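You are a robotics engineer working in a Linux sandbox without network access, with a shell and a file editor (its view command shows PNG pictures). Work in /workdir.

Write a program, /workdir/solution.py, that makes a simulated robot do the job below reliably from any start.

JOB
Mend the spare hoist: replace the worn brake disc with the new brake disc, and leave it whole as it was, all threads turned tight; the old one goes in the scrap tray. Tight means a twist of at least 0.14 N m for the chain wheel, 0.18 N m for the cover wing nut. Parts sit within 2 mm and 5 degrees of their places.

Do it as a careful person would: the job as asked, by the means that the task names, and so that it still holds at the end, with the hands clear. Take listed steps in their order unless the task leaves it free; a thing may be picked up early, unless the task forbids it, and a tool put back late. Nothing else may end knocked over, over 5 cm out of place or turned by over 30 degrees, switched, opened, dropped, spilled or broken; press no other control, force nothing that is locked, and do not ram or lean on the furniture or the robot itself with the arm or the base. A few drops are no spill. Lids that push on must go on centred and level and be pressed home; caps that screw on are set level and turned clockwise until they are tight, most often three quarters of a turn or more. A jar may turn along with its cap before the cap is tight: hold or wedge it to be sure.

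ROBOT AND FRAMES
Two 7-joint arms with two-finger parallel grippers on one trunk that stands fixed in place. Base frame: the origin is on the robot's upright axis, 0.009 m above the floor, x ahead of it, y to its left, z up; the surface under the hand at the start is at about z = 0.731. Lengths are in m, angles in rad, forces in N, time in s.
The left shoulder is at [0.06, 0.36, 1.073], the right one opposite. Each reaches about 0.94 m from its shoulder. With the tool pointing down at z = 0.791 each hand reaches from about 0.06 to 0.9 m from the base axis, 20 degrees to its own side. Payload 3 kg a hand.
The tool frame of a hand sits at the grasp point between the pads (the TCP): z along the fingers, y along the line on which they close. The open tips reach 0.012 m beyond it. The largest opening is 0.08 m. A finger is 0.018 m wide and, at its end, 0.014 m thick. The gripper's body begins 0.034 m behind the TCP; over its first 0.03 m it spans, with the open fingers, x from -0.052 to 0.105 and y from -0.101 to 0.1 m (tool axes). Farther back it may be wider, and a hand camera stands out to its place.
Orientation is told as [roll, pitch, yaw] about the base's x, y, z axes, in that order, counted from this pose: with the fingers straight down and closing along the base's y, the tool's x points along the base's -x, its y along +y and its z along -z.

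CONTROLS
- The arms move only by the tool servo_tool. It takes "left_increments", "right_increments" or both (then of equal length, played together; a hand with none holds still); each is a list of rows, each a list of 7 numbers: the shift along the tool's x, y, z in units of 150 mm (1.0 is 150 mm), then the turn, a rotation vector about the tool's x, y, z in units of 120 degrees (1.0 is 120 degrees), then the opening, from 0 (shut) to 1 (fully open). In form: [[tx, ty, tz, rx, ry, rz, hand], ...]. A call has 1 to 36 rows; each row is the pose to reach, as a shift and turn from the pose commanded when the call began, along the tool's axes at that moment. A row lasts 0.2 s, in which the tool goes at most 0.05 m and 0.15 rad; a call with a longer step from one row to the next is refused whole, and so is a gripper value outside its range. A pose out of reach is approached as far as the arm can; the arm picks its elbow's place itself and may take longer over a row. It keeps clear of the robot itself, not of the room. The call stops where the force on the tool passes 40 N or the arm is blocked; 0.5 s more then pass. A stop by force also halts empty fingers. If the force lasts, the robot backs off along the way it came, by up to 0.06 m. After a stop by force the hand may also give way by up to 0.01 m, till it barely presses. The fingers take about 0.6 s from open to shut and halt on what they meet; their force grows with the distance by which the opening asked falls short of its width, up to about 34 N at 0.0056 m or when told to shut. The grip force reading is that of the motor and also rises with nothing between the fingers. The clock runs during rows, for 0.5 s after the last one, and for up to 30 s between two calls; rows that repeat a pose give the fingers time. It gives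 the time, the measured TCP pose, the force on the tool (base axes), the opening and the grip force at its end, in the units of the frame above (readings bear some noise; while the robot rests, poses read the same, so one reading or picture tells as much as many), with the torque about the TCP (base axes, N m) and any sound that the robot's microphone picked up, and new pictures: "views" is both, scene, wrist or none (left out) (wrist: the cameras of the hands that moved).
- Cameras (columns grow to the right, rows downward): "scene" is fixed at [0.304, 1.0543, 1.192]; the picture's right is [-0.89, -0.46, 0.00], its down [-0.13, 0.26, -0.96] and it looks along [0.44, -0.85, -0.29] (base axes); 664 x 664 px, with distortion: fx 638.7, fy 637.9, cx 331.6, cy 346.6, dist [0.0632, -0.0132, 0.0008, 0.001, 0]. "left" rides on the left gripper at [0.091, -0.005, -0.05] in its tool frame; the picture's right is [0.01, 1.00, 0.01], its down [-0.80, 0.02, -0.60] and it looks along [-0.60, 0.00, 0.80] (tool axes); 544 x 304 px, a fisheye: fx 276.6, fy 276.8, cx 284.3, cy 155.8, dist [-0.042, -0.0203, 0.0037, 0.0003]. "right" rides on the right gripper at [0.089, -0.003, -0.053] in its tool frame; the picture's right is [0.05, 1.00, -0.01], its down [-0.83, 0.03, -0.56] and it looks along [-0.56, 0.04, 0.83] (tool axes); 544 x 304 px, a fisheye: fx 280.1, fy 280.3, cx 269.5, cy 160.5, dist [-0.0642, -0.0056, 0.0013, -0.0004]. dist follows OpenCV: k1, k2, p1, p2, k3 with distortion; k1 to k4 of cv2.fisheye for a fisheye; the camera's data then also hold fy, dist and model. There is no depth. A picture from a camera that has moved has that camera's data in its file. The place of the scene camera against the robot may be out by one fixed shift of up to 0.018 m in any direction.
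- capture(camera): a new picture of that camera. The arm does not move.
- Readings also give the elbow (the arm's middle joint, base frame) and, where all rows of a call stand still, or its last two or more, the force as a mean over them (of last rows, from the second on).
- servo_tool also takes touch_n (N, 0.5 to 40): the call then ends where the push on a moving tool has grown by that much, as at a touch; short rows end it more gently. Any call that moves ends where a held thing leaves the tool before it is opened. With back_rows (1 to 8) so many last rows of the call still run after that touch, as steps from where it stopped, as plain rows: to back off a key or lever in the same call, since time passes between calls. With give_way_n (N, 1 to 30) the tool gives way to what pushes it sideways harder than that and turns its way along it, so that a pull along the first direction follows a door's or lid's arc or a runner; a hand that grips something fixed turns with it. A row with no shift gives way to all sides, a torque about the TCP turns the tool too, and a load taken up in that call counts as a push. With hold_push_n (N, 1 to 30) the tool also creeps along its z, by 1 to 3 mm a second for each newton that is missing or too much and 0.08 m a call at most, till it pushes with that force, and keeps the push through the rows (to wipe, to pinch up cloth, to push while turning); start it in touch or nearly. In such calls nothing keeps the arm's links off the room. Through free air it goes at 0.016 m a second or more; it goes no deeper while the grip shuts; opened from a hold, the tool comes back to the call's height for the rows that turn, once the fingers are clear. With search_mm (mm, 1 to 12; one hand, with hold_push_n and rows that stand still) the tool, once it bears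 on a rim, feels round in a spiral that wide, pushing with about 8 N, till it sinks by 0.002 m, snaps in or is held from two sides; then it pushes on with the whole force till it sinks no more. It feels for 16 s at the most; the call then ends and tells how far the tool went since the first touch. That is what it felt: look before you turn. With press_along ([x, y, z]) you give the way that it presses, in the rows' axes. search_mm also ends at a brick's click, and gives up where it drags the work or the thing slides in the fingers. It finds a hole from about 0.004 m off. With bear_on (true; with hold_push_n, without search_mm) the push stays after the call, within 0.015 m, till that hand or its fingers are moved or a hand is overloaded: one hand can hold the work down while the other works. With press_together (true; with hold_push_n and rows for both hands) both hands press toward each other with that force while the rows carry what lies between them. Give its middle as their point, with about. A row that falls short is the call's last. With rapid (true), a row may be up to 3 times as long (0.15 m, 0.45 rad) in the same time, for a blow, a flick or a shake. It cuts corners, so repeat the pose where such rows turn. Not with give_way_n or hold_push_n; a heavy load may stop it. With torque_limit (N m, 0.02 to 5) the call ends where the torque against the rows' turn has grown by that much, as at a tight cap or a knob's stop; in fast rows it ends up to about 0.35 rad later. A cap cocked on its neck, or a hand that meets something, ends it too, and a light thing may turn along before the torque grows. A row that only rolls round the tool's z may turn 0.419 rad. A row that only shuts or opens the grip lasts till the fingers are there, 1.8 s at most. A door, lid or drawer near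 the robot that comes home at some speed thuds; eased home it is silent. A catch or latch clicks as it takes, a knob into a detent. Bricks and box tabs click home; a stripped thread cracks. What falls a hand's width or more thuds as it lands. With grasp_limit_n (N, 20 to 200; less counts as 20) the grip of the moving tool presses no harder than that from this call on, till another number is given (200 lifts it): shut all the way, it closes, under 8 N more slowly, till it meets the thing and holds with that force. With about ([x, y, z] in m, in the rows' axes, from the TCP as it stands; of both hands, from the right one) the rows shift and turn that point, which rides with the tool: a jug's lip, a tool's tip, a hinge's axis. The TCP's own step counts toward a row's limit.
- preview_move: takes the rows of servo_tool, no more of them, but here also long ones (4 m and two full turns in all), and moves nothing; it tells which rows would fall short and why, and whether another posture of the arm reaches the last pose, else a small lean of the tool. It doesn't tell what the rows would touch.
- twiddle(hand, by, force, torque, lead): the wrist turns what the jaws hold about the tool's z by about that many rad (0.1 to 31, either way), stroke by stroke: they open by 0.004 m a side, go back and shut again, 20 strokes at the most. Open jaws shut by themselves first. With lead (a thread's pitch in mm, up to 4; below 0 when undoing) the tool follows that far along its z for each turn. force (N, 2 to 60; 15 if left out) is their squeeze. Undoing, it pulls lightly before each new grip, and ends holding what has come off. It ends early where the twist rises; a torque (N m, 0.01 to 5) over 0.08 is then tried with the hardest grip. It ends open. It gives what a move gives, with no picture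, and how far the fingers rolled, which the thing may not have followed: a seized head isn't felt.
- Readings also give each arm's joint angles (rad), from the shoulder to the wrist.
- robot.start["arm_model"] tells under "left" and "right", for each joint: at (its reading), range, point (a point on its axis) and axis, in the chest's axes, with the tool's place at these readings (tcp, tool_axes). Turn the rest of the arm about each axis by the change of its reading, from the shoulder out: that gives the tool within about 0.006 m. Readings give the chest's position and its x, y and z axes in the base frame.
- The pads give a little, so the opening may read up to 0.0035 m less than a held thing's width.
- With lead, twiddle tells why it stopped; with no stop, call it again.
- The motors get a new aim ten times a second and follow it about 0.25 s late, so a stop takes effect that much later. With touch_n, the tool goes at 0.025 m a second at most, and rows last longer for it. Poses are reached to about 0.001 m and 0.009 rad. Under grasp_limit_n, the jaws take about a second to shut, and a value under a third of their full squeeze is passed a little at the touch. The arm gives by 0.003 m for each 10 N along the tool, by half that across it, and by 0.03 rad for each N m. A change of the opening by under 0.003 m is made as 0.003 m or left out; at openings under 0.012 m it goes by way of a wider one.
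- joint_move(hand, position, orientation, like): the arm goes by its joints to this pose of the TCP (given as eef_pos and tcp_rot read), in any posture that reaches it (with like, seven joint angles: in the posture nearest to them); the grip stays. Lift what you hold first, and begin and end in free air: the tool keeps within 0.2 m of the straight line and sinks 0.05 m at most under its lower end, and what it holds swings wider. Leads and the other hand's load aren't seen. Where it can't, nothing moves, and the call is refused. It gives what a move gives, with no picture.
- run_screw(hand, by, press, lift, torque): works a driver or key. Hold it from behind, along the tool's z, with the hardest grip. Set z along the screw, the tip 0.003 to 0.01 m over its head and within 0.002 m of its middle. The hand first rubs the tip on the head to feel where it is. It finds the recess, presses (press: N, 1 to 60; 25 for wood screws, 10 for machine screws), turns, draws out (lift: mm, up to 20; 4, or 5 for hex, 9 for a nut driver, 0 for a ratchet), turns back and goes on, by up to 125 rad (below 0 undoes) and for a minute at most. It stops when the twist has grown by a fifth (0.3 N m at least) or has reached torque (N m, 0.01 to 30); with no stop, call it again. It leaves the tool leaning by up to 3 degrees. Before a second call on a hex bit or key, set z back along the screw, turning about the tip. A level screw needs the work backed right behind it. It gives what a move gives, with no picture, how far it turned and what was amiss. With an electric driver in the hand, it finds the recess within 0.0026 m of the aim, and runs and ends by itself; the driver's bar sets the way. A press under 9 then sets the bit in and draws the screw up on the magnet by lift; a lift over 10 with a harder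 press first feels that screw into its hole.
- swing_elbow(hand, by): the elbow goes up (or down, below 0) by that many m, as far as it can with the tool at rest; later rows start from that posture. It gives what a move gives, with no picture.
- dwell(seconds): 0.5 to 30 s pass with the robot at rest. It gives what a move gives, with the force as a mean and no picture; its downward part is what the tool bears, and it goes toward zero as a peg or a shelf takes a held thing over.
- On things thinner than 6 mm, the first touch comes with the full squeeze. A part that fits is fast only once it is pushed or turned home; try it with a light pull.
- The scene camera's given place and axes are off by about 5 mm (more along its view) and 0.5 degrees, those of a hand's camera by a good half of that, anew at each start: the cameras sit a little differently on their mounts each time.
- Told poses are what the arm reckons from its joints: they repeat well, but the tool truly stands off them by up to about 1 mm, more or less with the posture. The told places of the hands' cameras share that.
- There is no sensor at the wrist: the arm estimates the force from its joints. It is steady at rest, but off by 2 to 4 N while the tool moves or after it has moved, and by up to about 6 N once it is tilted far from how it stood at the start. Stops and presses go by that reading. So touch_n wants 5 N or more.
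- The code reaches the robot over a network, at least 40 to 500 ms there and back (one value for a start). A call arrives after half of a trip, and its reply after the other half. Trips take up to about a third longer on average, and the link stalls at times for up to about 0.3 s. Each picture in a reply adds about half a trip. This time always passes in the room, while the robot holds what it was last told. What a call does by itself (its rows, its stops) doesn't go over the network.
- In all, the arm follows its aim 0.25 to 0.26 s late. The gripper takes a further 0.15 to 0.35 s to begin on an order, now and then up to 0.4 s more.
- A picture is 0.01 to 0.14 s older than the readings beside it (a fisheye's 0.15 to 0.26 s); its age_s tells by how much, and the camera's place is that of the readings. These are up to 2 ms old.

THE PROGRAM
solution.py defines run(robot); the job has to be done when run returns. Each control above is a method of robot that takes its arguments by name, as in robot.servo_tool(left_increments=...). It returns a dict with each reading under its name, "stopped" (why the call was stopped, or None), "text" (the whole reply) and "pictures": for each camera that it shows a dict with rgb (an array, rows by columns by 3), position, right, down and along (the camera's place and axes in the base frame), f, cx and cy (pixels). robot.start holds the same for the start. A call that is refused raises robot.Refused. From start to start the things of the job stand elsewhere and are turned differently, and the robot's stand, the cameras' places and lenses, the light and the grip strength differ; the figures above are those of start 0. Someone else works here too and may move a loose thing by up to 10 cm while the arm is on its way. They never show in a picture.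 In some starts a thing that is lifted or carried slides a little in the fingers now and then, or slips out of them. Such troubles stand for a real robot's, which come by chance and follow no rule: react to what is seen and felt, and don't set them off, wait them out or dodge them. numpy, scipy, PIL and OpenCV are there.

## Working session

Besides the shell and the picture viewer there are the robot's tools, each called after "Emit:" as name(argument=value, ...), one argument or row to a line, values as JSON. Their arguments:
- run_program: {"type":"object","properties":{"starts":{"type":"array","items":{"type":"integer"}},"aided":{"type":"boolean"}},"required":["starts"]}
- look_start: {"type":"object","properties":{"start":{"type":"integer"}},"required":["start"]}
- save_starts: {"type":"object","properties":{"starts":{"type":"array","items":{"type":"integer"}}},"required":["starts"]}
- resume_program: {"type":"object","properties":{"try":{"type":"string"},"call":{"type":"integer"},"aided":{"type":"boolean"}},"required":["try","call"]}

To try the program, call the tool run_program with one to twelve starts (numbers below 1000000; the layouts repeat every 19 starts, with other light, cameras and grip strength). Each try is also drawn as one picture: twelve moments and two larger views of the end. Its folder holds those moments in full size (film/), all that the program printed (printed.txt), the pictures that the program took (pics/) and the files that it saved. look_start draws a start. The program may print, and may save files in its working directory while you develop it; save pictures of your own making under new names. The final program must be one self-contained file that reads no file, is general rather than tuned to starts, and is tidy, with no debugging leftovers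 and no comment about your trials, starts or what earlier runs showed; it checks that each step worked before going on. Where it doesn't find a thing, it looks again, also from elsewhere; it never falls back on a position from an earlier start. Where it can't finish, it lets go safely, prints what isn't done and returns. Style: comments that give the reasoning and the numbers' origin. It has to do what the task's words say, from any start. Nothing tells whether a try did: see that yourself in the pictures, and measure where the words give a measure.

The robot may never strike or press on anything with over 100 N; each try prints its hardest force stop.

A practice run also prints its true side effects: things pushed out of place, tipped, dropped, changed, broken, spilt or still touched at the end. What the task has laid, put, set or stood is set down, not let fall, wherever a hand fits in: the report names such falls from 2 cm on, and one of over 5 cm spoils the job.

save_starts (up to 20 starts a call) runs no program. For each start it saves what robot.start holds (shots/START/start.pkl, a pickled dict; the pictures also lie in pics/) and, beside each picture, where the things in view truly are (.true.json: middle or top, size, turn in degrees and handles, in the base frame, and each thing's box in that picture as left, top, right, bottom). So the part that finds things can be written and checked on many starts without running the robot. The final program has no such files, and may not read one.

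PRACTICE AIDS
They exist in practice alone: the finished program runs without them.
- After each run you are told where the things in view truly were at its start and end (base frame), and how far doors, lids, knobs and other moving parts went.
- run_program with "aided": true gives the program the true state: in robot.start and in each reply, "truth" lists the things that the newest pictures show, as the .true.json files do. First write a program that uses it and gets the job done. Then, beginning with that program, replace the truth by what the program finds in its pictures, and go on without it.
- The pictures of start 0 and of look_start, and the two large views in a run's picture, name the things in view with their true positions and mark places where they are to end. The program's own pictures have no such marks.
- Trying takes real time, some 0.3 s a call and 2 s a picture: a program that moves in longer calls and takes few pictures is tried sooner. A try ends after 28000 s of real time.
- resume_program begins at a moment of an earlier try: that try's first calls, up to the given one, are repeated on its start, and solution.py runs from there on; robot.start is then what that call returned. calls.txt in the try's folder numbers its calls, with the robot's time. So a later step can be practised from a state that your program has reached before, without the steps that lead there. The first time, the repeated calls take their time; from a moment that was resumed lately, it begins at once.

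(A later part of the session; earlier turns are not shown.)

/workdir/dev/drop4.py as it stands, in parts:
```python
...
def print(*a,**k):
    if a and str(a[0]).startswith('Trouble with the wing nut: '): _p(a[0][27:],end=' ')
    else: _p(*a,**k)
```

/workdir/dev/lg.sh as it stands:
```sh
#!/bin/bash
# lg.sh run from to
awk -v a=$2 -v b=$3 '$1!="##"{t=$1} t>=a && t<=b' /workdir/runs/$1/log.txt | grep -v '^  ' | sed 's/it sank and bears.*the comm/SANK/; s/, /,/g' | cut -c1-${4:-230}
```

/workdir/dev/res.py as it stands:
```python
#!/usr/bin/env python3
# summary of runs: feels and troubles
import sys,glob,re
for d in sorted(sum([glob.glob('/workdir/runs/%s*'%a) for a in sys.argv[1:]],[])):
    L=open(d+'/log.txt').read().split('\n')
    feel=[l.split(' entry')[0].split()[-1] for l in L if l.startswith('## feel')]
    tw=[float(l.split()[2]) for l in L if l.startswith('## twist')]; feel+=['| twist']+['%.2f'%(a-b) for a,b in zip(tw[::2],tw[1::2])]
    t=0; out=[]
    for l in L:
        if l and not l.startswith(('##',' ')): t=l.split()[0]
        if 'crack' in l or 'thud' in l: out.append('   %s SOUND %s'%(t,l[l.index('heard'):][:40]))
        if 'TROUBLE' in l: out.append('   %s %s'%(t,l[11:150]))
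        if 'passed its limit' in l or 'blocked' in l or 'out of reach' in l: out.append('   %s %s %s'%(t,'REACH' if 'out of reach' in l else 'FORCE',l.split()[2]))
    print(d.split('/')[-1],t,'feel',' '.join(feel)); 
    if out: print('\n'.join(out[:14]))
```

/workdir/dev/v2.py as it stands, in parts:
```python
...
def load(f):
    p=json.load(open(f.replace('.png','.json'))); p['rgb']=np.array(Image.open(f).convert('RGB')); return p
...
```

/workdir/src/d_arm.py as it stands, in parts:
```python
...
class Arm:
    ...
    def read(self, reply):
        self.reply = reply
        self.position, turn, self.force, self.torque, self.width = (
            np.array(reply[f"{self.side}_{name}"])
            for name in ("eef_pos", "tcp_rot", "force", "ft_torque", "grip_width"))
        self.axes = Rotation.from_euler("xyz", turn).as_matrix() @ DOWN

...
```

```bash
cd /workdir && python3 dev/res.py 049 | cut -c1-200; grep -n "survey" runs/049_start169/log.txt | cut -c1-300
```

```text
049_start161 1518 feel 0.4 0.9 0.2 -0.1 1.3 -0.1 -0.1 -0.1 -0.3 | twist 0.21 0.58 0.33 0.71 0.44 0.60
   442 SOUND heard: thud'] 
   442 put_aside/set_down/travel/take_stop it slipped out of the left hand
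049_start162 1508 feel -1.0 -0.6 -0.2 -0.0 1.2 0.1 0.1 -0.2 -0.6 | twist 0.01 0.69 0.39 0.81 0.58
049_start163 1641 feel 0.1 -0.2 -0.1 -0.1 -0.1 1.1 -0.1 -0.1 -0.6 -0.3 | twist 0.58 0.45 0.65 0.58
   749 SOUND heard: thud'] 
   749 scrap/locate_tray/travel/take_stop it slipped out of the right hand
049_start164 1686 feel -0.8 -0.1 -0.0 0.1 1.0 -0.1 0.0 0.2 -1.2 | twist 0.47 0.35 0.53 0.63 0.34 0.59
   925 screw_on/take_up/shut the fingers did not close on it squarely
049_start165 1404 feel 0.1 2.9 -0.1 -0.1 1.1 -0.1 -0.1 -0.2 -0.3 | twist 0.55 0.49 0.70 0.22 0.56
049_start166 1506 feel 0.2 0.4 -0.2 -0.0 1.1 -0.1 -0.1 -0.6 -0.5 | twist 0.49 0.51 0.79 0.31 0.66
   926 press_on/take_up/shut the fingers did not close on it squarely
049_start167 1451 feel 0.2 0.9 -0.5 -0.0 1.2 -0.0 0.3 -0.7 -0.1 | twist 0.10 0.47 0.60 0.62
   697 FORCE scrap/set_down/touch
049_start168 1515 feel -0.3 0.1 -0.0 0.1 1.4 0.2 0.0 -0.1 -0.2 | twist 0.05 0.19 0.75 0.39 0.64 0.21 0.46 0.51 0.73
049_start169 1615 feel 0.1 -0.4 -0.7 -0.1 1.1 -0.1 -0.2 | twist 0.01 0.14 0.21 0.56
   683 put_aside/take_up/take_stop it slipped out of the right hand
   930 screw_on/take_up/shut the fingers did not close on it squarely
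   1321 SOUND heard: thud'] 
   1321 start_thread/slip_on/travel/take_stop it slipped out of the left hand
   1345 <genexpr>/look_closely/travel/creep the left hand met something on its way
   1370 <genexpr>/look_closely/travel/creep the left hand met something on its way
   1396 <genexpr>/look_closely/travel/creep the left hand met something on its way
   1422 <genexpr>/look_closely/travel/creep the left hand met something on its way
   1449 <genexpr>/look_closely/travel/creep the left hand met something on its way
   1474 <genexpr>/look_closely/travel/creep the left hand met something on its way
   1500 <genexpr>/look_closely/travel/creep the left hand met something on its way
   1524 <genexpr>/look_closely/travel/creep the left hand met something on its way
   1551 <genexpr>/look_closely/travel/creep the left hand met something on its way
   1576 <genexpr>/look_closely/travel/creep the left hand met something on its way
049_start170 1460 feel 0.4 2.1 0.3 -0.0 1.3 -0.0 -0.1 -0.2 -0.2 | twist 0.62 0.28 0.58 0.55 0.57
049_start171 1600 feel -0.3 0.3 -0.1 -0.0 1.3 0.3 0.0 -0.3 -0.4 | twist 0.55 0.30 0.58 0.36 0.69
049_start172 1715 feel 0.3 1.2 -0.1 -0.2 1.2 -0.2 -0.1 -0.3 0.0 | twist 0.17 0.52 0.48 0.46 0.69 0.28 0.47 0.70
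1:2 R survey/overview p=[0.5803, -0.2002, 1.1196] r=[0.0, 0.218, 0.0] F=[-1.7, 1.1, -0.1] Tz=-0.20 w=0.0/25 j=[0.2, 0.1, 0.1, 1.5, 0.3]   
2:3 R survey/overview/look p=[0.5799, -0.2005, 1.1195] r=[-0.002, 0.222, 0.0] F=[-1.2, 1.2, -1.6] Tz=-0.07 w=0.0/26 j=[0.2, 0.1, 0.0, 1.5, 0.3]   
4:5 L survey/overview p=[0.5805, 0.1999, 1.1202] r=[-0.003, 0.22, 0.0] F=[0.4, 0.2, -0.8] Tz=0.15 w=0.0/25 j=[0.2, 0.1, 0.1, 1.5, 0.3]   
5:7 L survey/overview/look p=[0.5805, 0.1998, 1.1204] r=[-0.003, 0.218, 0.0] F=[0.3, 0.4, -0.8] Tz=0.15 w=0.0/26 j=[0.2, 0.1, 0.1, 1.5, 0.3]   
13:21 L survey/list_parts/view_hoist/travel p=[0.7047, -0.0028, 1.0314] r=[0.002, 0.003, -0.002] F=[-0.1, -1.1, -1.4] Tz=0.09 w=0.0797/0 j=[0.4, 0.1, -0.1, 1.3, 0.6]   
15:24 L survey/list_parts/view_hoist/look p=[0.7046, -0.0028, 1.0312] r=[0.0, 0.003, -0.002] F=[-0.1, -1.0, -1.3] Tz=0.09 w=0.0797/0 j=[0.4, 0.1, -0.1, 1.3, 0.6]   
17:28 L survey/list_parts/view_hoist/travel p=[0.725, -0.0035, 0.972] r=[0.002, -0.003, 1.302] F=[-0.8, -0.2, -1.2] Tz=-0.22 w=0.0797/0 j=[0.5, -0.1, 0.0, 1.2, 1.8]   
19:30 L survey/list_parts/view_hoist/look p=[0.7249, -0.0033, 0.9721] r=[-0.005, 0.002, 1.302] F=[-0.9, 0.3, -1.7] Tz=-0.19 w=0.0797/0 j=[0.5, -0.1, 0.1, 1.2, 1.8]   
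21:34 L survey/list_parts/view_hoist/travel p=[0.7252, 0.0576, 0.9619] r=[-0.002, 0.0, 0.0] F=[-0.4, -1.5, -2.5] Tz=-0.10 w=0.0797/0 j=[0.3, 0.1, -0.1, 1.1, 0.5]   
23:37 L survey/list_parts/view_hoist/look p=[0.7252, 0.0575, 0.9618] r=[0.0, 0.0, 0.002] F=[-0.2, -1.4, -2.4] Tz=-0.11 w=0.0797/0 j=[0.3, 0.1, -0.1, 1.1, 0.5]   
25:39 L survey/list_parts/view_hoist/travel p=[0.7181, -0.0591, 0.9615] r=[0.0, 0.0, 0.002] F=[-0.3, -0.3, -0.5] Tz=0.14 w=0.0797/0 j=[0.5, 0.1, -0.1, 1.3, 0.6]   
27:42 L survey/list_parts/view_hoist/look p=[0.7181, -0.0589, 0.9616] r=[0.0, 0.0, 0.002] F=[-0.7, -0.3, -0.7] Tz=0.14 w=0.0797/0 j=[0.5, 0.1, -0.1, 1.3, 0.6]   
29:46 L survey/list_parts/view_hoist/travel p=[0.7251, -0.0028, 0.9723] r=[0.002, 0.003, -1.576] F=[-0.7, -0.5, -1.7] Tz=-0.08 w=0.0797/0 j=[0.3, 0.4, -0.3, 1.2, -0.9]   
31:48 L survey/list_parts/view_hoist/look p=[0.725, -0.003, 0.9725] r=[-0.003, 0.0, -1.569] F=[-1.2, 0.7, -1.2] Tz=-0.09 w=0.0797/0 j=[0.3, 0.4, -0.3, 1.2, -0.9]   
33:52 L survey/list_parts/view_hoist/travel p=[0.7256, -0.0033, 0.9617] r=[-0.002, 0.195, -3.14] F=[-0.3, 0.3, -1.7] Tz=-0.13 w=0.0797/0 j=[0.1, 0.6, -0.6, 1.0, -2.3]   
35:55 L survey/list_parts/view_hoist/look p=[0.7248, -0.0026, 0.9523] r=[0.005, 0.202, -3.138] F=[-0.9, 0.1, -0.8] Tz=0.02 w=0.0797/0 j=[0.1, 0.6, -0.6, 0.9, -2.3]   
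37:57 L survey/list_parts/view_hoist/travel p=[0.6849, -0.003, 0.9616] r=[0.003, 0.571, -3.137] F=[0.5, 1.0, -1.0] Tz=-0.02 w=0.0797/0 j=[0.2, 0.4, -1.0, 0.5, -1.8]   
39:60 L survey/list_parts/view_hoist/look p=[0.685, -0.0031, 0.9616] r=[0.003, 0.571, -3.137] F=[0.4, 1.0, -1.0] Tz=-0.02 w=0.0797/0 j=[0.2, 0.4, -1.0, 0.5, -1.8]   
42:71 R survey/list_parts/view_hoist/travel p=[0.7059, -0.0038, 1.0318] r=[0.002, 0.0, -0.002] F=[-1.1, 1.6, 0.1] Tz=-0.15 w=0.0794/0 j=[0.4, 0.2, -0.1, 1.3, 0.6]   
44:74 R survey/list_parts/view_hoist/look p=[0.7056, -0.0039, 1.0317] r=[0.002, 0.0, -0.004] F=[-1.2, 1.9, 0.3] Tz=-0.13 w=0.0794/0 j=[0.4, 0.2, -0.1, 1.3, 0.6]   
46:77 R survey/list_parts/view_hoist/travel p=[0.7254, -0.0025, 0.9722] r=[-0.002, 0.002, -1.299] F=[-0.4, 0.8, -0.3] Tz=-0.13 w=0.0794/0 j=[0.5, -0.0, 0.0, 1.2, 1.8]   
48:80 R survey/list_parts/view_hoist/look p=[0.7247, -0.0032, 0.9724] r=[0.002, -0.007, -1.299] F=[-0.2, 1.4, -0.5] Tz=-0.12 w=0.0794/0 j=[0.5, -0.0, 0.0, 1.2, 1.8]   
50:83 R survey/list_parts/view_hoist/travel p=[0.721, 0.0541, 0.9612] r=[-0.005, -0.005, -0.002] F=[-1.2, 1.1, 0.7] Tz=-0.30 w=0.0794/0 j=[0.5, 0.2, -0.2, 1.3, 0.6]   
52:86 R survey/list_parts/view_hoist/look p=[0.7209, 0.0543, 0.9615] r=[0.002, 0.002, -0.002] F=[-2.1, 1.6, 0.7] Tz=-0.27 w=0.0794/0 j=[0.5, 0.2, -0.1, 1.3, 0.6]   
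54:88 R survey/list_parts/view_hoist/travel p=[0.7248, -0.0629, 0.9618] r=[0.002, 0.002, -0.002] F=[0.3, 1.4, -0.5] Tz=-0.01 w=0.0794/0 j=[0.3, 0.2, -0.1, 1.1, 0.5]   
56:91 R survey/list_parts/view_hoist/look p=[0.725, -0.0626, 0.9619] r=[0.002, 0.002, -0.002] F=[0.2, 1.5, -0.5] Tz=-0.02 w=0.0794/0 j=[0.3, 0.2, -0.1, 1.1, 0.5]   
58:95 R survey/list_parts/view_hoist/travel p=[0.7253, -0.0033, 0.9721] r=[0.0, 0.005, 1.573] F=[-0.5, 0.6, -0.2] Tz=-0.09 w=0.0794/0 j=[0.2, 0.4, -0.3, 1.2, -0.9]   
60:98 R survey/list_parts/view_hoist/look p=[0.7253, -0.0029, 0.9719] r=[-0.002, -0.002, 1.572] F=[-0.7, 0.5, -0.8] Tz=-0.08 w=0.0794/0 j=[0.2, 0.4, -0.3, 1.2, -0.9]   
62:102 R survey/list_parts/view_hoist/travel p=[0.7248, -0.003, 0.9621] r=[0.0, 0.199, 3.138] F=[0.5, 1.2, 0.5] Tz=-0.33 w=0.0794/0 j=[0.0, 0.6, -0.6, 1.0, -2.3]   
64:105 R survey/list_parts/view_hoist/look p=[0.725, -0.0032, 0.952] r=[0.0, 0.199, 3.138] F=[-0.7, 1.0, 0.4] Tz=-0.17 w=0.0794/0 j=[0.0, 0.6, -0.7, 1.0, -2.3]   
66:107 R survey/list_parts/view_hoist/travel p=[0.6847, -0.0028, 0.962] r=[-0.002, 0.571, -3.14] F=[0.4, 1.5, 1.4] Tz=-0.32 w=0.0794/0 j=[0.1, 0.5, -1.0, 0.6, -1.8]   
68:110 R survey/list_parts/view_hoist/look p=[0.6847, -0.0027, 0.9619] r=[-0.002, 0.571, -3.14] F=[0.5, 1.4, 1.3] Tz=-0.32 w=0.0794/0 j=[0.1, 0.5, -1.0, 0.6, -1.8]   
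70:114 R survey/list_parts/feel_dome/travel p=[0.7248, -0.0029, 0.9614] r=[0.004, 0.001, 1.203] F=[-1.4, 0.9, 0.0] Tz=-0.16 w=0.0/26 j=[0.3, 0.4, -0.3, 1.2, -0.6]   
72:117 R survey/list_parts/feel_dome p=[0.7291, -0.0036, 0.945] r=[0.0, -0.005, 1.194] F=[-1.1, 0.9, -0.3] Tz=-0.26 w=0.0/26 j=[0.3, 0.4, -0.3, 1.2, -0.6]   
73:124 R survey/list_parts/feel_dome/touch p=[0.7295, -0.0028, 0.9133] r=[-0.003, 0.002, 1.199] F=[-0.4, 0.8, 0.6] Tz=-0.15 w=0.0/26 j=[0.3, 0.3, -0.3, 1.1, -0.6] TOUCH  
74:126 R survey/list_parts/feel_dome/touch p=[0.7294, -0.0028, 0.9133] r=[-0.003, 0.002, 1.199] F=[-0.6, 0.6, 0.9] Tz=-0.11 w=0.0/26 j=[0.3, 0.3, -0.3, 1.1, -0.6] TOUCH  
75:127 R survey/list_parts/feel_dome p=[0.7233, 0.0006, 0.9248] r=[-0.003, 0.002, 1.199] F=[-0.1, 1.2, -1.1] Tz=-0.08 w=0.0/25 j=[0.3, 0.3, -0.3, 1.1, -0.6]   
76:131 R survey/list_parts/feel_dome/touch p=[0.7231, 0.0004, 0.9134] r=[-0.003, 0.002, 1.199] F=[0.3, 0.4, 0.0] Tz=-0.18 w=0.0/26 j=[0.3, 0.3, -0.3, 1.1, -0.6] TOUCH  
77:132 R survey/list_parts/feel_dome/touch p=[0.723, 0.0004, 0.9134] r=[-0.003, 0.002, 1.199] F=[0.1, 0.0, -0.7] Tz=-0.18 w=0.0/25 j=[0.3, 0.3, -0.3, 1.1, -0.6] TOUCH  
78:134 R survey/list_parts/feel_dome p=[0.7231, -0.0056, 0.9255] r=[-0.003, 0.002, 1.201] F=[-0.6, 2.1, -1.2] Tz=-0.06 w=0.0/26 j=[0.3, 0.3, -0.3, 1.1, -0.6]   
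79:137 R survey/list_parts/feel_dome/touch p=[0.7236, -0.0061, 0.9134] r=[-0.003, 0.002, 1.199] F=[-1.0, 1.1, 0.9] Tz=-0.19 w=0.0/26 j=[0.3, 0.3, -0.3, 1.1, -0.6] TOUCH  
80:138 R survey/list_parts/feel_dome/touch p=[0.7236, -0.0061, 0.9134] r=[-0.003, 0.002, 1.201] F=[-0.9, 0.5, 0.7] Tz=-0.18 w=0.0/26 j=[0.3, 0.3, -0.3, 1.1, -0.6] TOUCH  
81:140 R survey/list_parts/feel_dome p=[0.7233, -0.0063, 0.9604] r=[-0.003, 0.002, 1.199] F=[-1.4, 0.7, -0.7] Tz=-0.18 w=0.0/26 j=[0.3, 0.3, -0.3, 1.2, -0.6]   
351:## survey 1.0005 -1.6918 0.7395 [0.7238, -0.0026, 0.9006] [0.7247, -0.004, 0.9006] [0.5347, -0.114] [0.5347, -0.204] [0.4347, 0.206] [0.5347, 0.106] [0.5347, -0.004] [0.4447, -0.284] [0.5347, 0.296]
```

View /workdir/runs/049_start169/film.png

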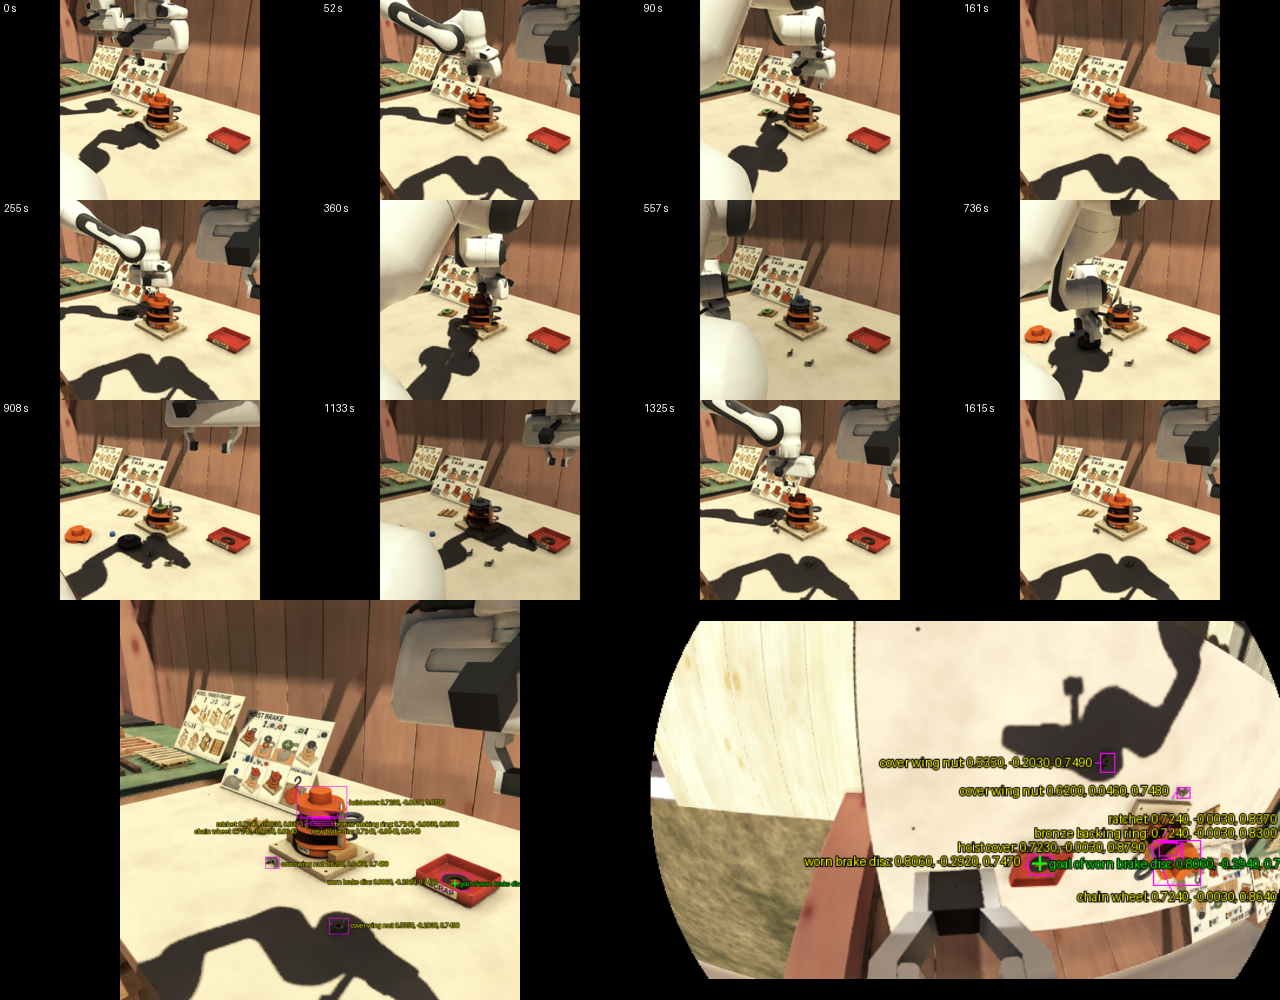

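```bash
cd /workdir && dev/lg.sh 049_start169 1312 1372 200
```

```text
1312 L screw_on/take_up/creep p=[0.5356,-0.1136,0.7558] r=[0.002,0.002,0.154] F=[0.9,-0.8,-2.6] Tz=-0.06 w=0.04/0 j=[0.5,0.3,-0.4,0.7,1.2]   
1314 L screw_on/take_up/shut p=[0.5357,-0.1136,0.7559] r=[0.002,0.002,0.154] F=[0.8,-0.8,-2.4] Tz=-0.06 w=0.0151/33 j=[0.5,0.3,-0.4,0.7,1.2]   
1318 L screw_on/take_up p=[0.535,-0.1138,0.9605] r=[0.002,0.002,0.155] F=[-0.9,0.7,-1.8] Tz=-0.14 w=0.0151/33 j=[0.4,0.4,-0.2,1.0,1.1]   
1319 L screw_on/take_up/shut p=[0.535,-0.1138,0.9605] r=[0.002,0.002,0.155] F=[-0.8,0.6,-2.0] Tz=-0.15 w=0.0151/33 j=[0.4,0.4,-0.2,1.0,1.1]   
1321 L screw_on/start_thread/slip_on/travel p=[0.6639,0.0008,0.9599] r=[0.0,0.005,0.293] F=[-1.0,0.4,-2.7] Tz=-0.09 w=0.0/26 j=[0.3,0.3,-0.2,1.1,0.9] the held thing left the tool; the commanded pose i
## TROUBLE start_thread/slip_on/travel/take_stop it slipped out of the left hand
1322 L free_hand/comes_up p=[0.6636,0.0004,0.9633] r=[0.0,0.004,0.293] F=[0.9,1.2,-2.9] Tz=-0.09 w=0.0/26 j=[0.3,0.3,-0.2,1.1,0.9]   
1324 L free_hand p=[0.6637,0.0004,0.9633] r=[0.0,0.004,0.293] F=[1.1,1.1,-3.1] Tz=-0.11 w=0.0/25 j=[0.3,0.3,-0.2,1.1,0.9]   
1325 L free_hand/let_go/open_to p=[0.6636,0.0004,0.9633] r=[0.0,0.004,0.293] F=[1.0,1.2,-2.8] Tz=-0.10 w=0.0289/0 j=[0.3,0.3,-0.2,1.1,0.9]   
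1326 L free_hand p=[0.6636,0.0004,0.9633] r=[0.0,0.004,0.293] F=[1.0,1.1,-2.9] Tz=-0.09 w=0.0289/0 j=[0.3,0.3,-0.2,1.1,0.9]   
1330 L screw_on/take_up/limber_up/travel p=[0.6143,0.36,1.1006] r=[0.0,-0.001,0.002] F=[-0.2,-0.7,-3.1] Tz=-0.08 w=0.0289/0 j=[-0.2,0.2,0.0,1.1,0.0]   
1331 L take_up/limber_up/travel/creep p=[0.6144,0.3598,1.1005] r=[0.0,-0.001,0.002] F=[-0.3,-0.7,-3.3] Tz=-0.08 w=0.0289/0 j=[-0.2,0.2,0.0,1.1,0.0]   
1333 L screw_on/take_up/limber_up/unwind p=[0.45,0.3601,1.1502] r=[0.002,0.0,0.002] F=[0.3,0.4,-2.6] Tz=-0.19 w=0.0289/0 j=[-0.0,0.0,0.0,1.3,0.0]   
1338 L locate/<genexpr>/look_closely/travel p=[0.6634,-0.0002,0.961] r=[0.005,-0.002,-3.047] F=[-1.9,0.3,-1.3] Tz=-0.08 w=0.0799/0 j=[0.3,0.2,-0.1,1.0,-2.4]   
1345 L <genexpr>/look_closely/travel/creep p=[0.6647,-0.0008,0.8405] r=[0.004,0.021,-3.046] F=[0.9,-0.2,-1.2] Tz=0.14 w=0.0799/0 j=[0.4,0.2,-0.2,0.8,-2.4] TOUCH  
## TROUBLE <genexpr>/look_closely/travel/creep the left hand met something on its way
1346 L free_hand/let_go/open_to p=[0.6634,-0.0007,0.8418] r=[0.002,0.009,-3.045] F=[1.8,0.0,0.9] Tz=0.12 w=0.0799/0 j=[0.4,0.2,-0.2,0.8,-2.4]   
1348 L free_hand p=[0.663,-0.0004,0.9602] r=[0.0,0.004,-3.046] F=[1.0,-0.5,-3.2] Tz=-0.12 w=0.0799/0 j=[0.3,0.2,-0.2,1.0,-2.4]   
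1350 L free_hand p=[0.6646,-0.0004,0.961] r=[0.0,0.002,-3.046] F=[1.0,0.0,-2.0] Tz=-0.13 w=0.0799/0 j=[0.3,0.2,-0.2,1.0,-2.4]   
1355 L screw_on/take_up/limber_up/travel p=[0.6153,0.3599,1.0995] r=[0.0,0.002,-0.002] F=[0.8,0.1,-2.6] Tz=-0.15 w=0.0799/0 j=[0.2,-0.2,0.0,1.2,-0.0]   
1356 L take_up/limber_up/travel/creep p=[0.6153,0.3598,1.1006] r=[0.0,0.002,-0.002] F=[0.2,-0.2,-2.2] Tz=-0.09 w=0.0799/0 j=[0.2,-0.2,0.0,1.2,-0.0]   
1358 L screw_on/take_up/limber_up/unwind p=[0.4501,0.3597,1.1502] r=[0.0,0.0,-0.002] F=[-0.1,-0.9,-2.3] Tz=-0.13 w=0.0799/0 j=[0.0,-0.0,-0.0,1.3,0.0]   
1364 L locate/<genexpr>/look_closely/travel p=[0.6646,0.0012,0.9606] r=[0.002,-0.002,-3.044] F=[-1.4,0.1,-1.6] Tz=-0.06 w=0.0799/0 j=[0.4,0.2,-0.1,1.0,-2.4]   
1370 L <genexpr>/look_closely/travel/creep p=[0.6659,0.0004,0.8393] r=[0.007,0.018,-3.04] F=[1.2,0.5,-0.1] Tz=-0.01 w=0.0799/0 j=[0.4,0.2,-0.2,0.8,-2.4] TOUCH  
## TROUBLE <genexpr>/look_closely/travel/creep the left hand met something on its way
1371 L free_hand/let_go/open_to p=[0.6648,0.0008,0.8404] r=[0.0,0.003,-3.04] F=[1.6,0.0,2.4] Tz=-0.02 w=0.0799/0 j=[0.4,0.2,-0.2,0.8,-2.4]   
```

```bash
cd /workdir && cat > dev/slips.py <<'E'
import re,sys,glob,numpy as np
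for d in sorted(sum([glob.glob('runs/%s*'%a) for a in sys.argv[1:]],[])):
    try: L=open(d+'/log.txt').read().split('\n')
    except: continue
    sv=[l for l in L if l.startswith('## survey')]
    if not sv: continue
    dome=np.array(eval(re.findall(r'\[[^\]]*\]',sv[0])[0]))
    for i,l in enumerate(L):
        if 'TROUBLE' in l and 'slipped' in l:
            p=np.array(eval(re.search(r'p=(\[[^\]]*\])',L[i-1]).group(1)))
            nxt=[x for x in L[i:i+900] if x.startswith('## fit')][:1]
            q=np.array(eval(nxt[0][nxt[0].index('['):]))[:3] if nxt else p*np.nan
            print(d[5:],L[i-1].split()[0],l.split()[2].replace('/take_stop',''),'hand r=%.3f z=%.3f'%(np.hypot(*(p-dome)[:2]),p[2]-dome[2]),'->',nxt[0][7:nxt[0].index('[')] if nxt else '', 'r=%.3f'%np.hypot(*(q-dome)[:2]))
E
python3 dev/slips.py 029 030 031 032 033 034 036 039 045 049
```

```text
032_start17 578 set_down/travel/creep hand r=0.190 z=-0.043 -> chain wheel  r=0.191
033_start10 780 screw_on/take_up hand r=0.283 z=-0.091 -> chain wheel  r=0.281
033_start10 1055 start_thread/slip_on/travel hand r=0.159 z=0.059 -> wing nut  r=0.168
033_start17 241 set_down/travel/creep hand r=0.219 z=0.016 -> wing nut  r=0.220
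033_start17 1022 screw_on/take_up hand r=0.218 z=0.060 -> wing nut  r=0.216
034_start115 857 screw_on/take_up hand r=0.191 z=-0.077 -> chain wheel  r=0.191
036_start124 833 screw_on/take_up hand r=0.191 z=-0.078 -> chain wheel  r=0.191
036_start128 803 start_thread/slip_on/travel hand r=0.123 z=0.060 -> chain wheel  r=0.140
036_start134 322 put_aside/set_down/travel hand r=0.244 z=0.060 -> wing nut  r=0.200
036_start134 944 lay_on/slip_on/travel hand r=0.007 z=0.061 -> new disc  r=0.147
036_start134 1081 screw_on/take_up hand r=0.190 z=-0.094 -> chain wheel  r=0.191
039_start138 646 put_aside/take_up hand r=0.000 z=0.056 -> chain wheel  r=0.000
039_start138 685 set_down/travel/creep hand r=0.190 z=-0.064 -> chain wheel  r=0.189
039_start139 490 set_down/travel/creep hand r=0.368 z=0.040 -> cover  r=0.353
039_start145 638 put_aside/take_up hand r=0.000 z=0.021 -> chain wheel  r=0.000
039_start147 1060 start_thread/slip_on/travel hand r=0.124 z=0.061 -> wing nut  r=0.166
045_start150 677 put_aside/take_up hand r=0.001 z=0.032 -> chain wheel  r=0.000
045_start154 431 put_aside/set_down/travel hand r=0.222 z=0.059 -> wing nut  r=0.205
045_start154 1188 start_thread/slip_on/travel hand r=0.152 z=0.059 ->  r=nan
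045_start159 1170 lay_on/take_up hand r=0.390 z=-0.078 -> cover  r=0.390
045_start160 556 put_aside/set_down/travel hand r=0.355 z=0.061 -> cover  r=0.342
049_start161 442 put_aside/set_down/travel hand r=0.298 z=0.060 -> wing nut  r=0.299
049_start163 749 scrap/locate_tray/travel hand r=0.280 z=0.060 -> worn disc  r=0.243
049_start169 683 put_aside/take_up hand r=0.002 z=0.061 -> chain wheel  r=0.002
049_start169 1321 start_thread/slip_on/travel hand r=0.060 z=0.059 ->  r=nan
```

```bash
cd /workdir && cp -r src src_049 && python3 - <<'E'
import pickle,numpy as np
s=pickle.load(open('shots/0/start.pkl','rb'))
m=s['arm_model']['left']
print(m.keys() if isinstance(m,dict) else type(m))
for j in m['joints'] if 'joints' in m else []: print(j['range'])
E
ls dev; cat dev/drop3.py | head -50; ls runs/049_start169/pics | tail -8
```

```text
dict_keys(['at', 'range', 'point', 'axis', 'slides', 'tcp', 'tool_axes'])
aided.py
base.py
cam0.py
collect1.py
dbg.py
drop1.py
drop2.py
drop3.py
drop4.py
drop5.py
e1.py
e2.py
e3.py
e4.py
exp_disc.py
exp_j.py
exp_t.py
f1.py
f2.py
f3.py
f4.py
f5.py
f6.py
f7.py
f8.py
fits.pkl
fm.py
hues.pkl
hues.py
kin.py
lg.sh
log.py
log2.py
m1.py
mk.sh
mont.py
moved1.py
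nutset.py
off.py
plate.py
recs.py
res.py
slips.py
sub.py
t1.py
t15.py
t16.py
t17.py
t18.py
t19.py
t20.py
t21.py
t22.py
t23.py
t24.py
t25.py
tab.py
tip1.py
tip2.py
turned1.py
tw.py
v0.py
v1.py
v2.py
wind1.py


# tipping rate of dropped nuts against the carrying speed
def run(robot):
    job=Job(robot); job.survey()
    rng=np.random.default_rng(int(job.dome[0]*1e7))
    for nut in job.parts[:2]:
        arm=nut.arm
        try:
            job.take_up(nut)
            for k,step in enumerate([0.008,0.008,0.008,0.008,0.015,0.015,0.015,0.015,0.04,0.04,0.04,0.04]):
                a=rng.uniform(0,6.28); d=np.array([np.cos(a),np.sin(a),0])
                mid=np.r_[job.dome[0]-0.25,job.dome[1]+(0.09 if nut is job.parts[0] else -0.09),job.travel_height]
                job.travel(arm,mid-d*step*4.5,arm.middle_yaw)
                arm.then(mid-d*step*2.501,step=step).then(mid+d*step*2.498,step=step,opening=0.03).then(rest=6).play()
                nut.hold=None
                r=robot.capture(camera='scene'); 
                T=[o for o in things(r) if o['name']=='cover wing nut']
                o=min(T,key=lambda o:apart(np.array(o['centre']),mid))
                print(step,'tilt',o['tilt'],'off',round(float(apart(np.array(o['centre']),mid)),3),end='; ')
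                if o['tilt']>10 or apart(np.array(o['centre']),mid)>0.12:
                    job.travel(arm,np.r_[o['centre'][:2],job.table+0.076],0,opening=0.08); arm.look(); break
                nut.place=np.r_[o['centre'][:2],job.table]; nut.yaw=np.radians(o['yaw'])
                yaw=job.grip_yaw(nut); at=nut.tcp(nut.place,yaw,0)
                arm.then(at[:2],yaw=yaw,opening=0.04).then(at).go(); job.shut(nut); arm.then(z=job.travel_height).go()
        except Trouble as t: print('TROUBLE',t)
        print()
573_right.json
573_right.png
606_right.json
606_right.png
634_left.json
634_left.png
638_left.json
638_left.png
```

```bash
cd /workdir && cat dev/drop2.py; ls runs/049_start169/film; python3 - <<'E'
import pickle,numpy as np
s=pickle.load(open('shots/0/start.pkl','rb'))
print(s['arm_model']['left']['range'])
E
```

```text
# emulated drops near the hoist, with awkward yaw
_sd=Job.set_down; _dropped=set()
def _set_down(self,part,place,lean):
    if id(part) in _dropped: return _sd(self,part,place,lean)
    _dropped.add(id(part)); arm=part.arm; k=self.parts.index(part)
    off=[(-0.115,0.0),(-0.13,0.03*arm.sign),(-0.165,0.12*arm.sign),(-0.115,0),(-0.145,0),(-0.135,-0.09)][k]
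    yaw=arm.aim[3] if k>1 else nearest(np.pi/2+0.3*k,arm.middle_yaw,np.pi)
    arm.then(self.dome[:2]+off,yaw=yaw).go()
    arm.open_to(part.opening+0.005).open_to(0); arm.then(rest=3).play()
    raise Trouble("EMULATED DROP")
Job.set_down=_set_down
00_0s.png
01_52s.png
02_90s.png
03_161s.png
04_255s.png
05_360s.png
06_557s.png
07_736s.png
08_908s.png
09_1133s.png
10_1325s.png
11_1615s.png
[[-2.86234, 2.86234], [-1.72788, 1.72788], [-2.86234, 2.86234], [0.10472, 3.03687], [-2.86234, 2.86234], [-0.57596, 3.12414], [-3.64774, 2.07694]]
```

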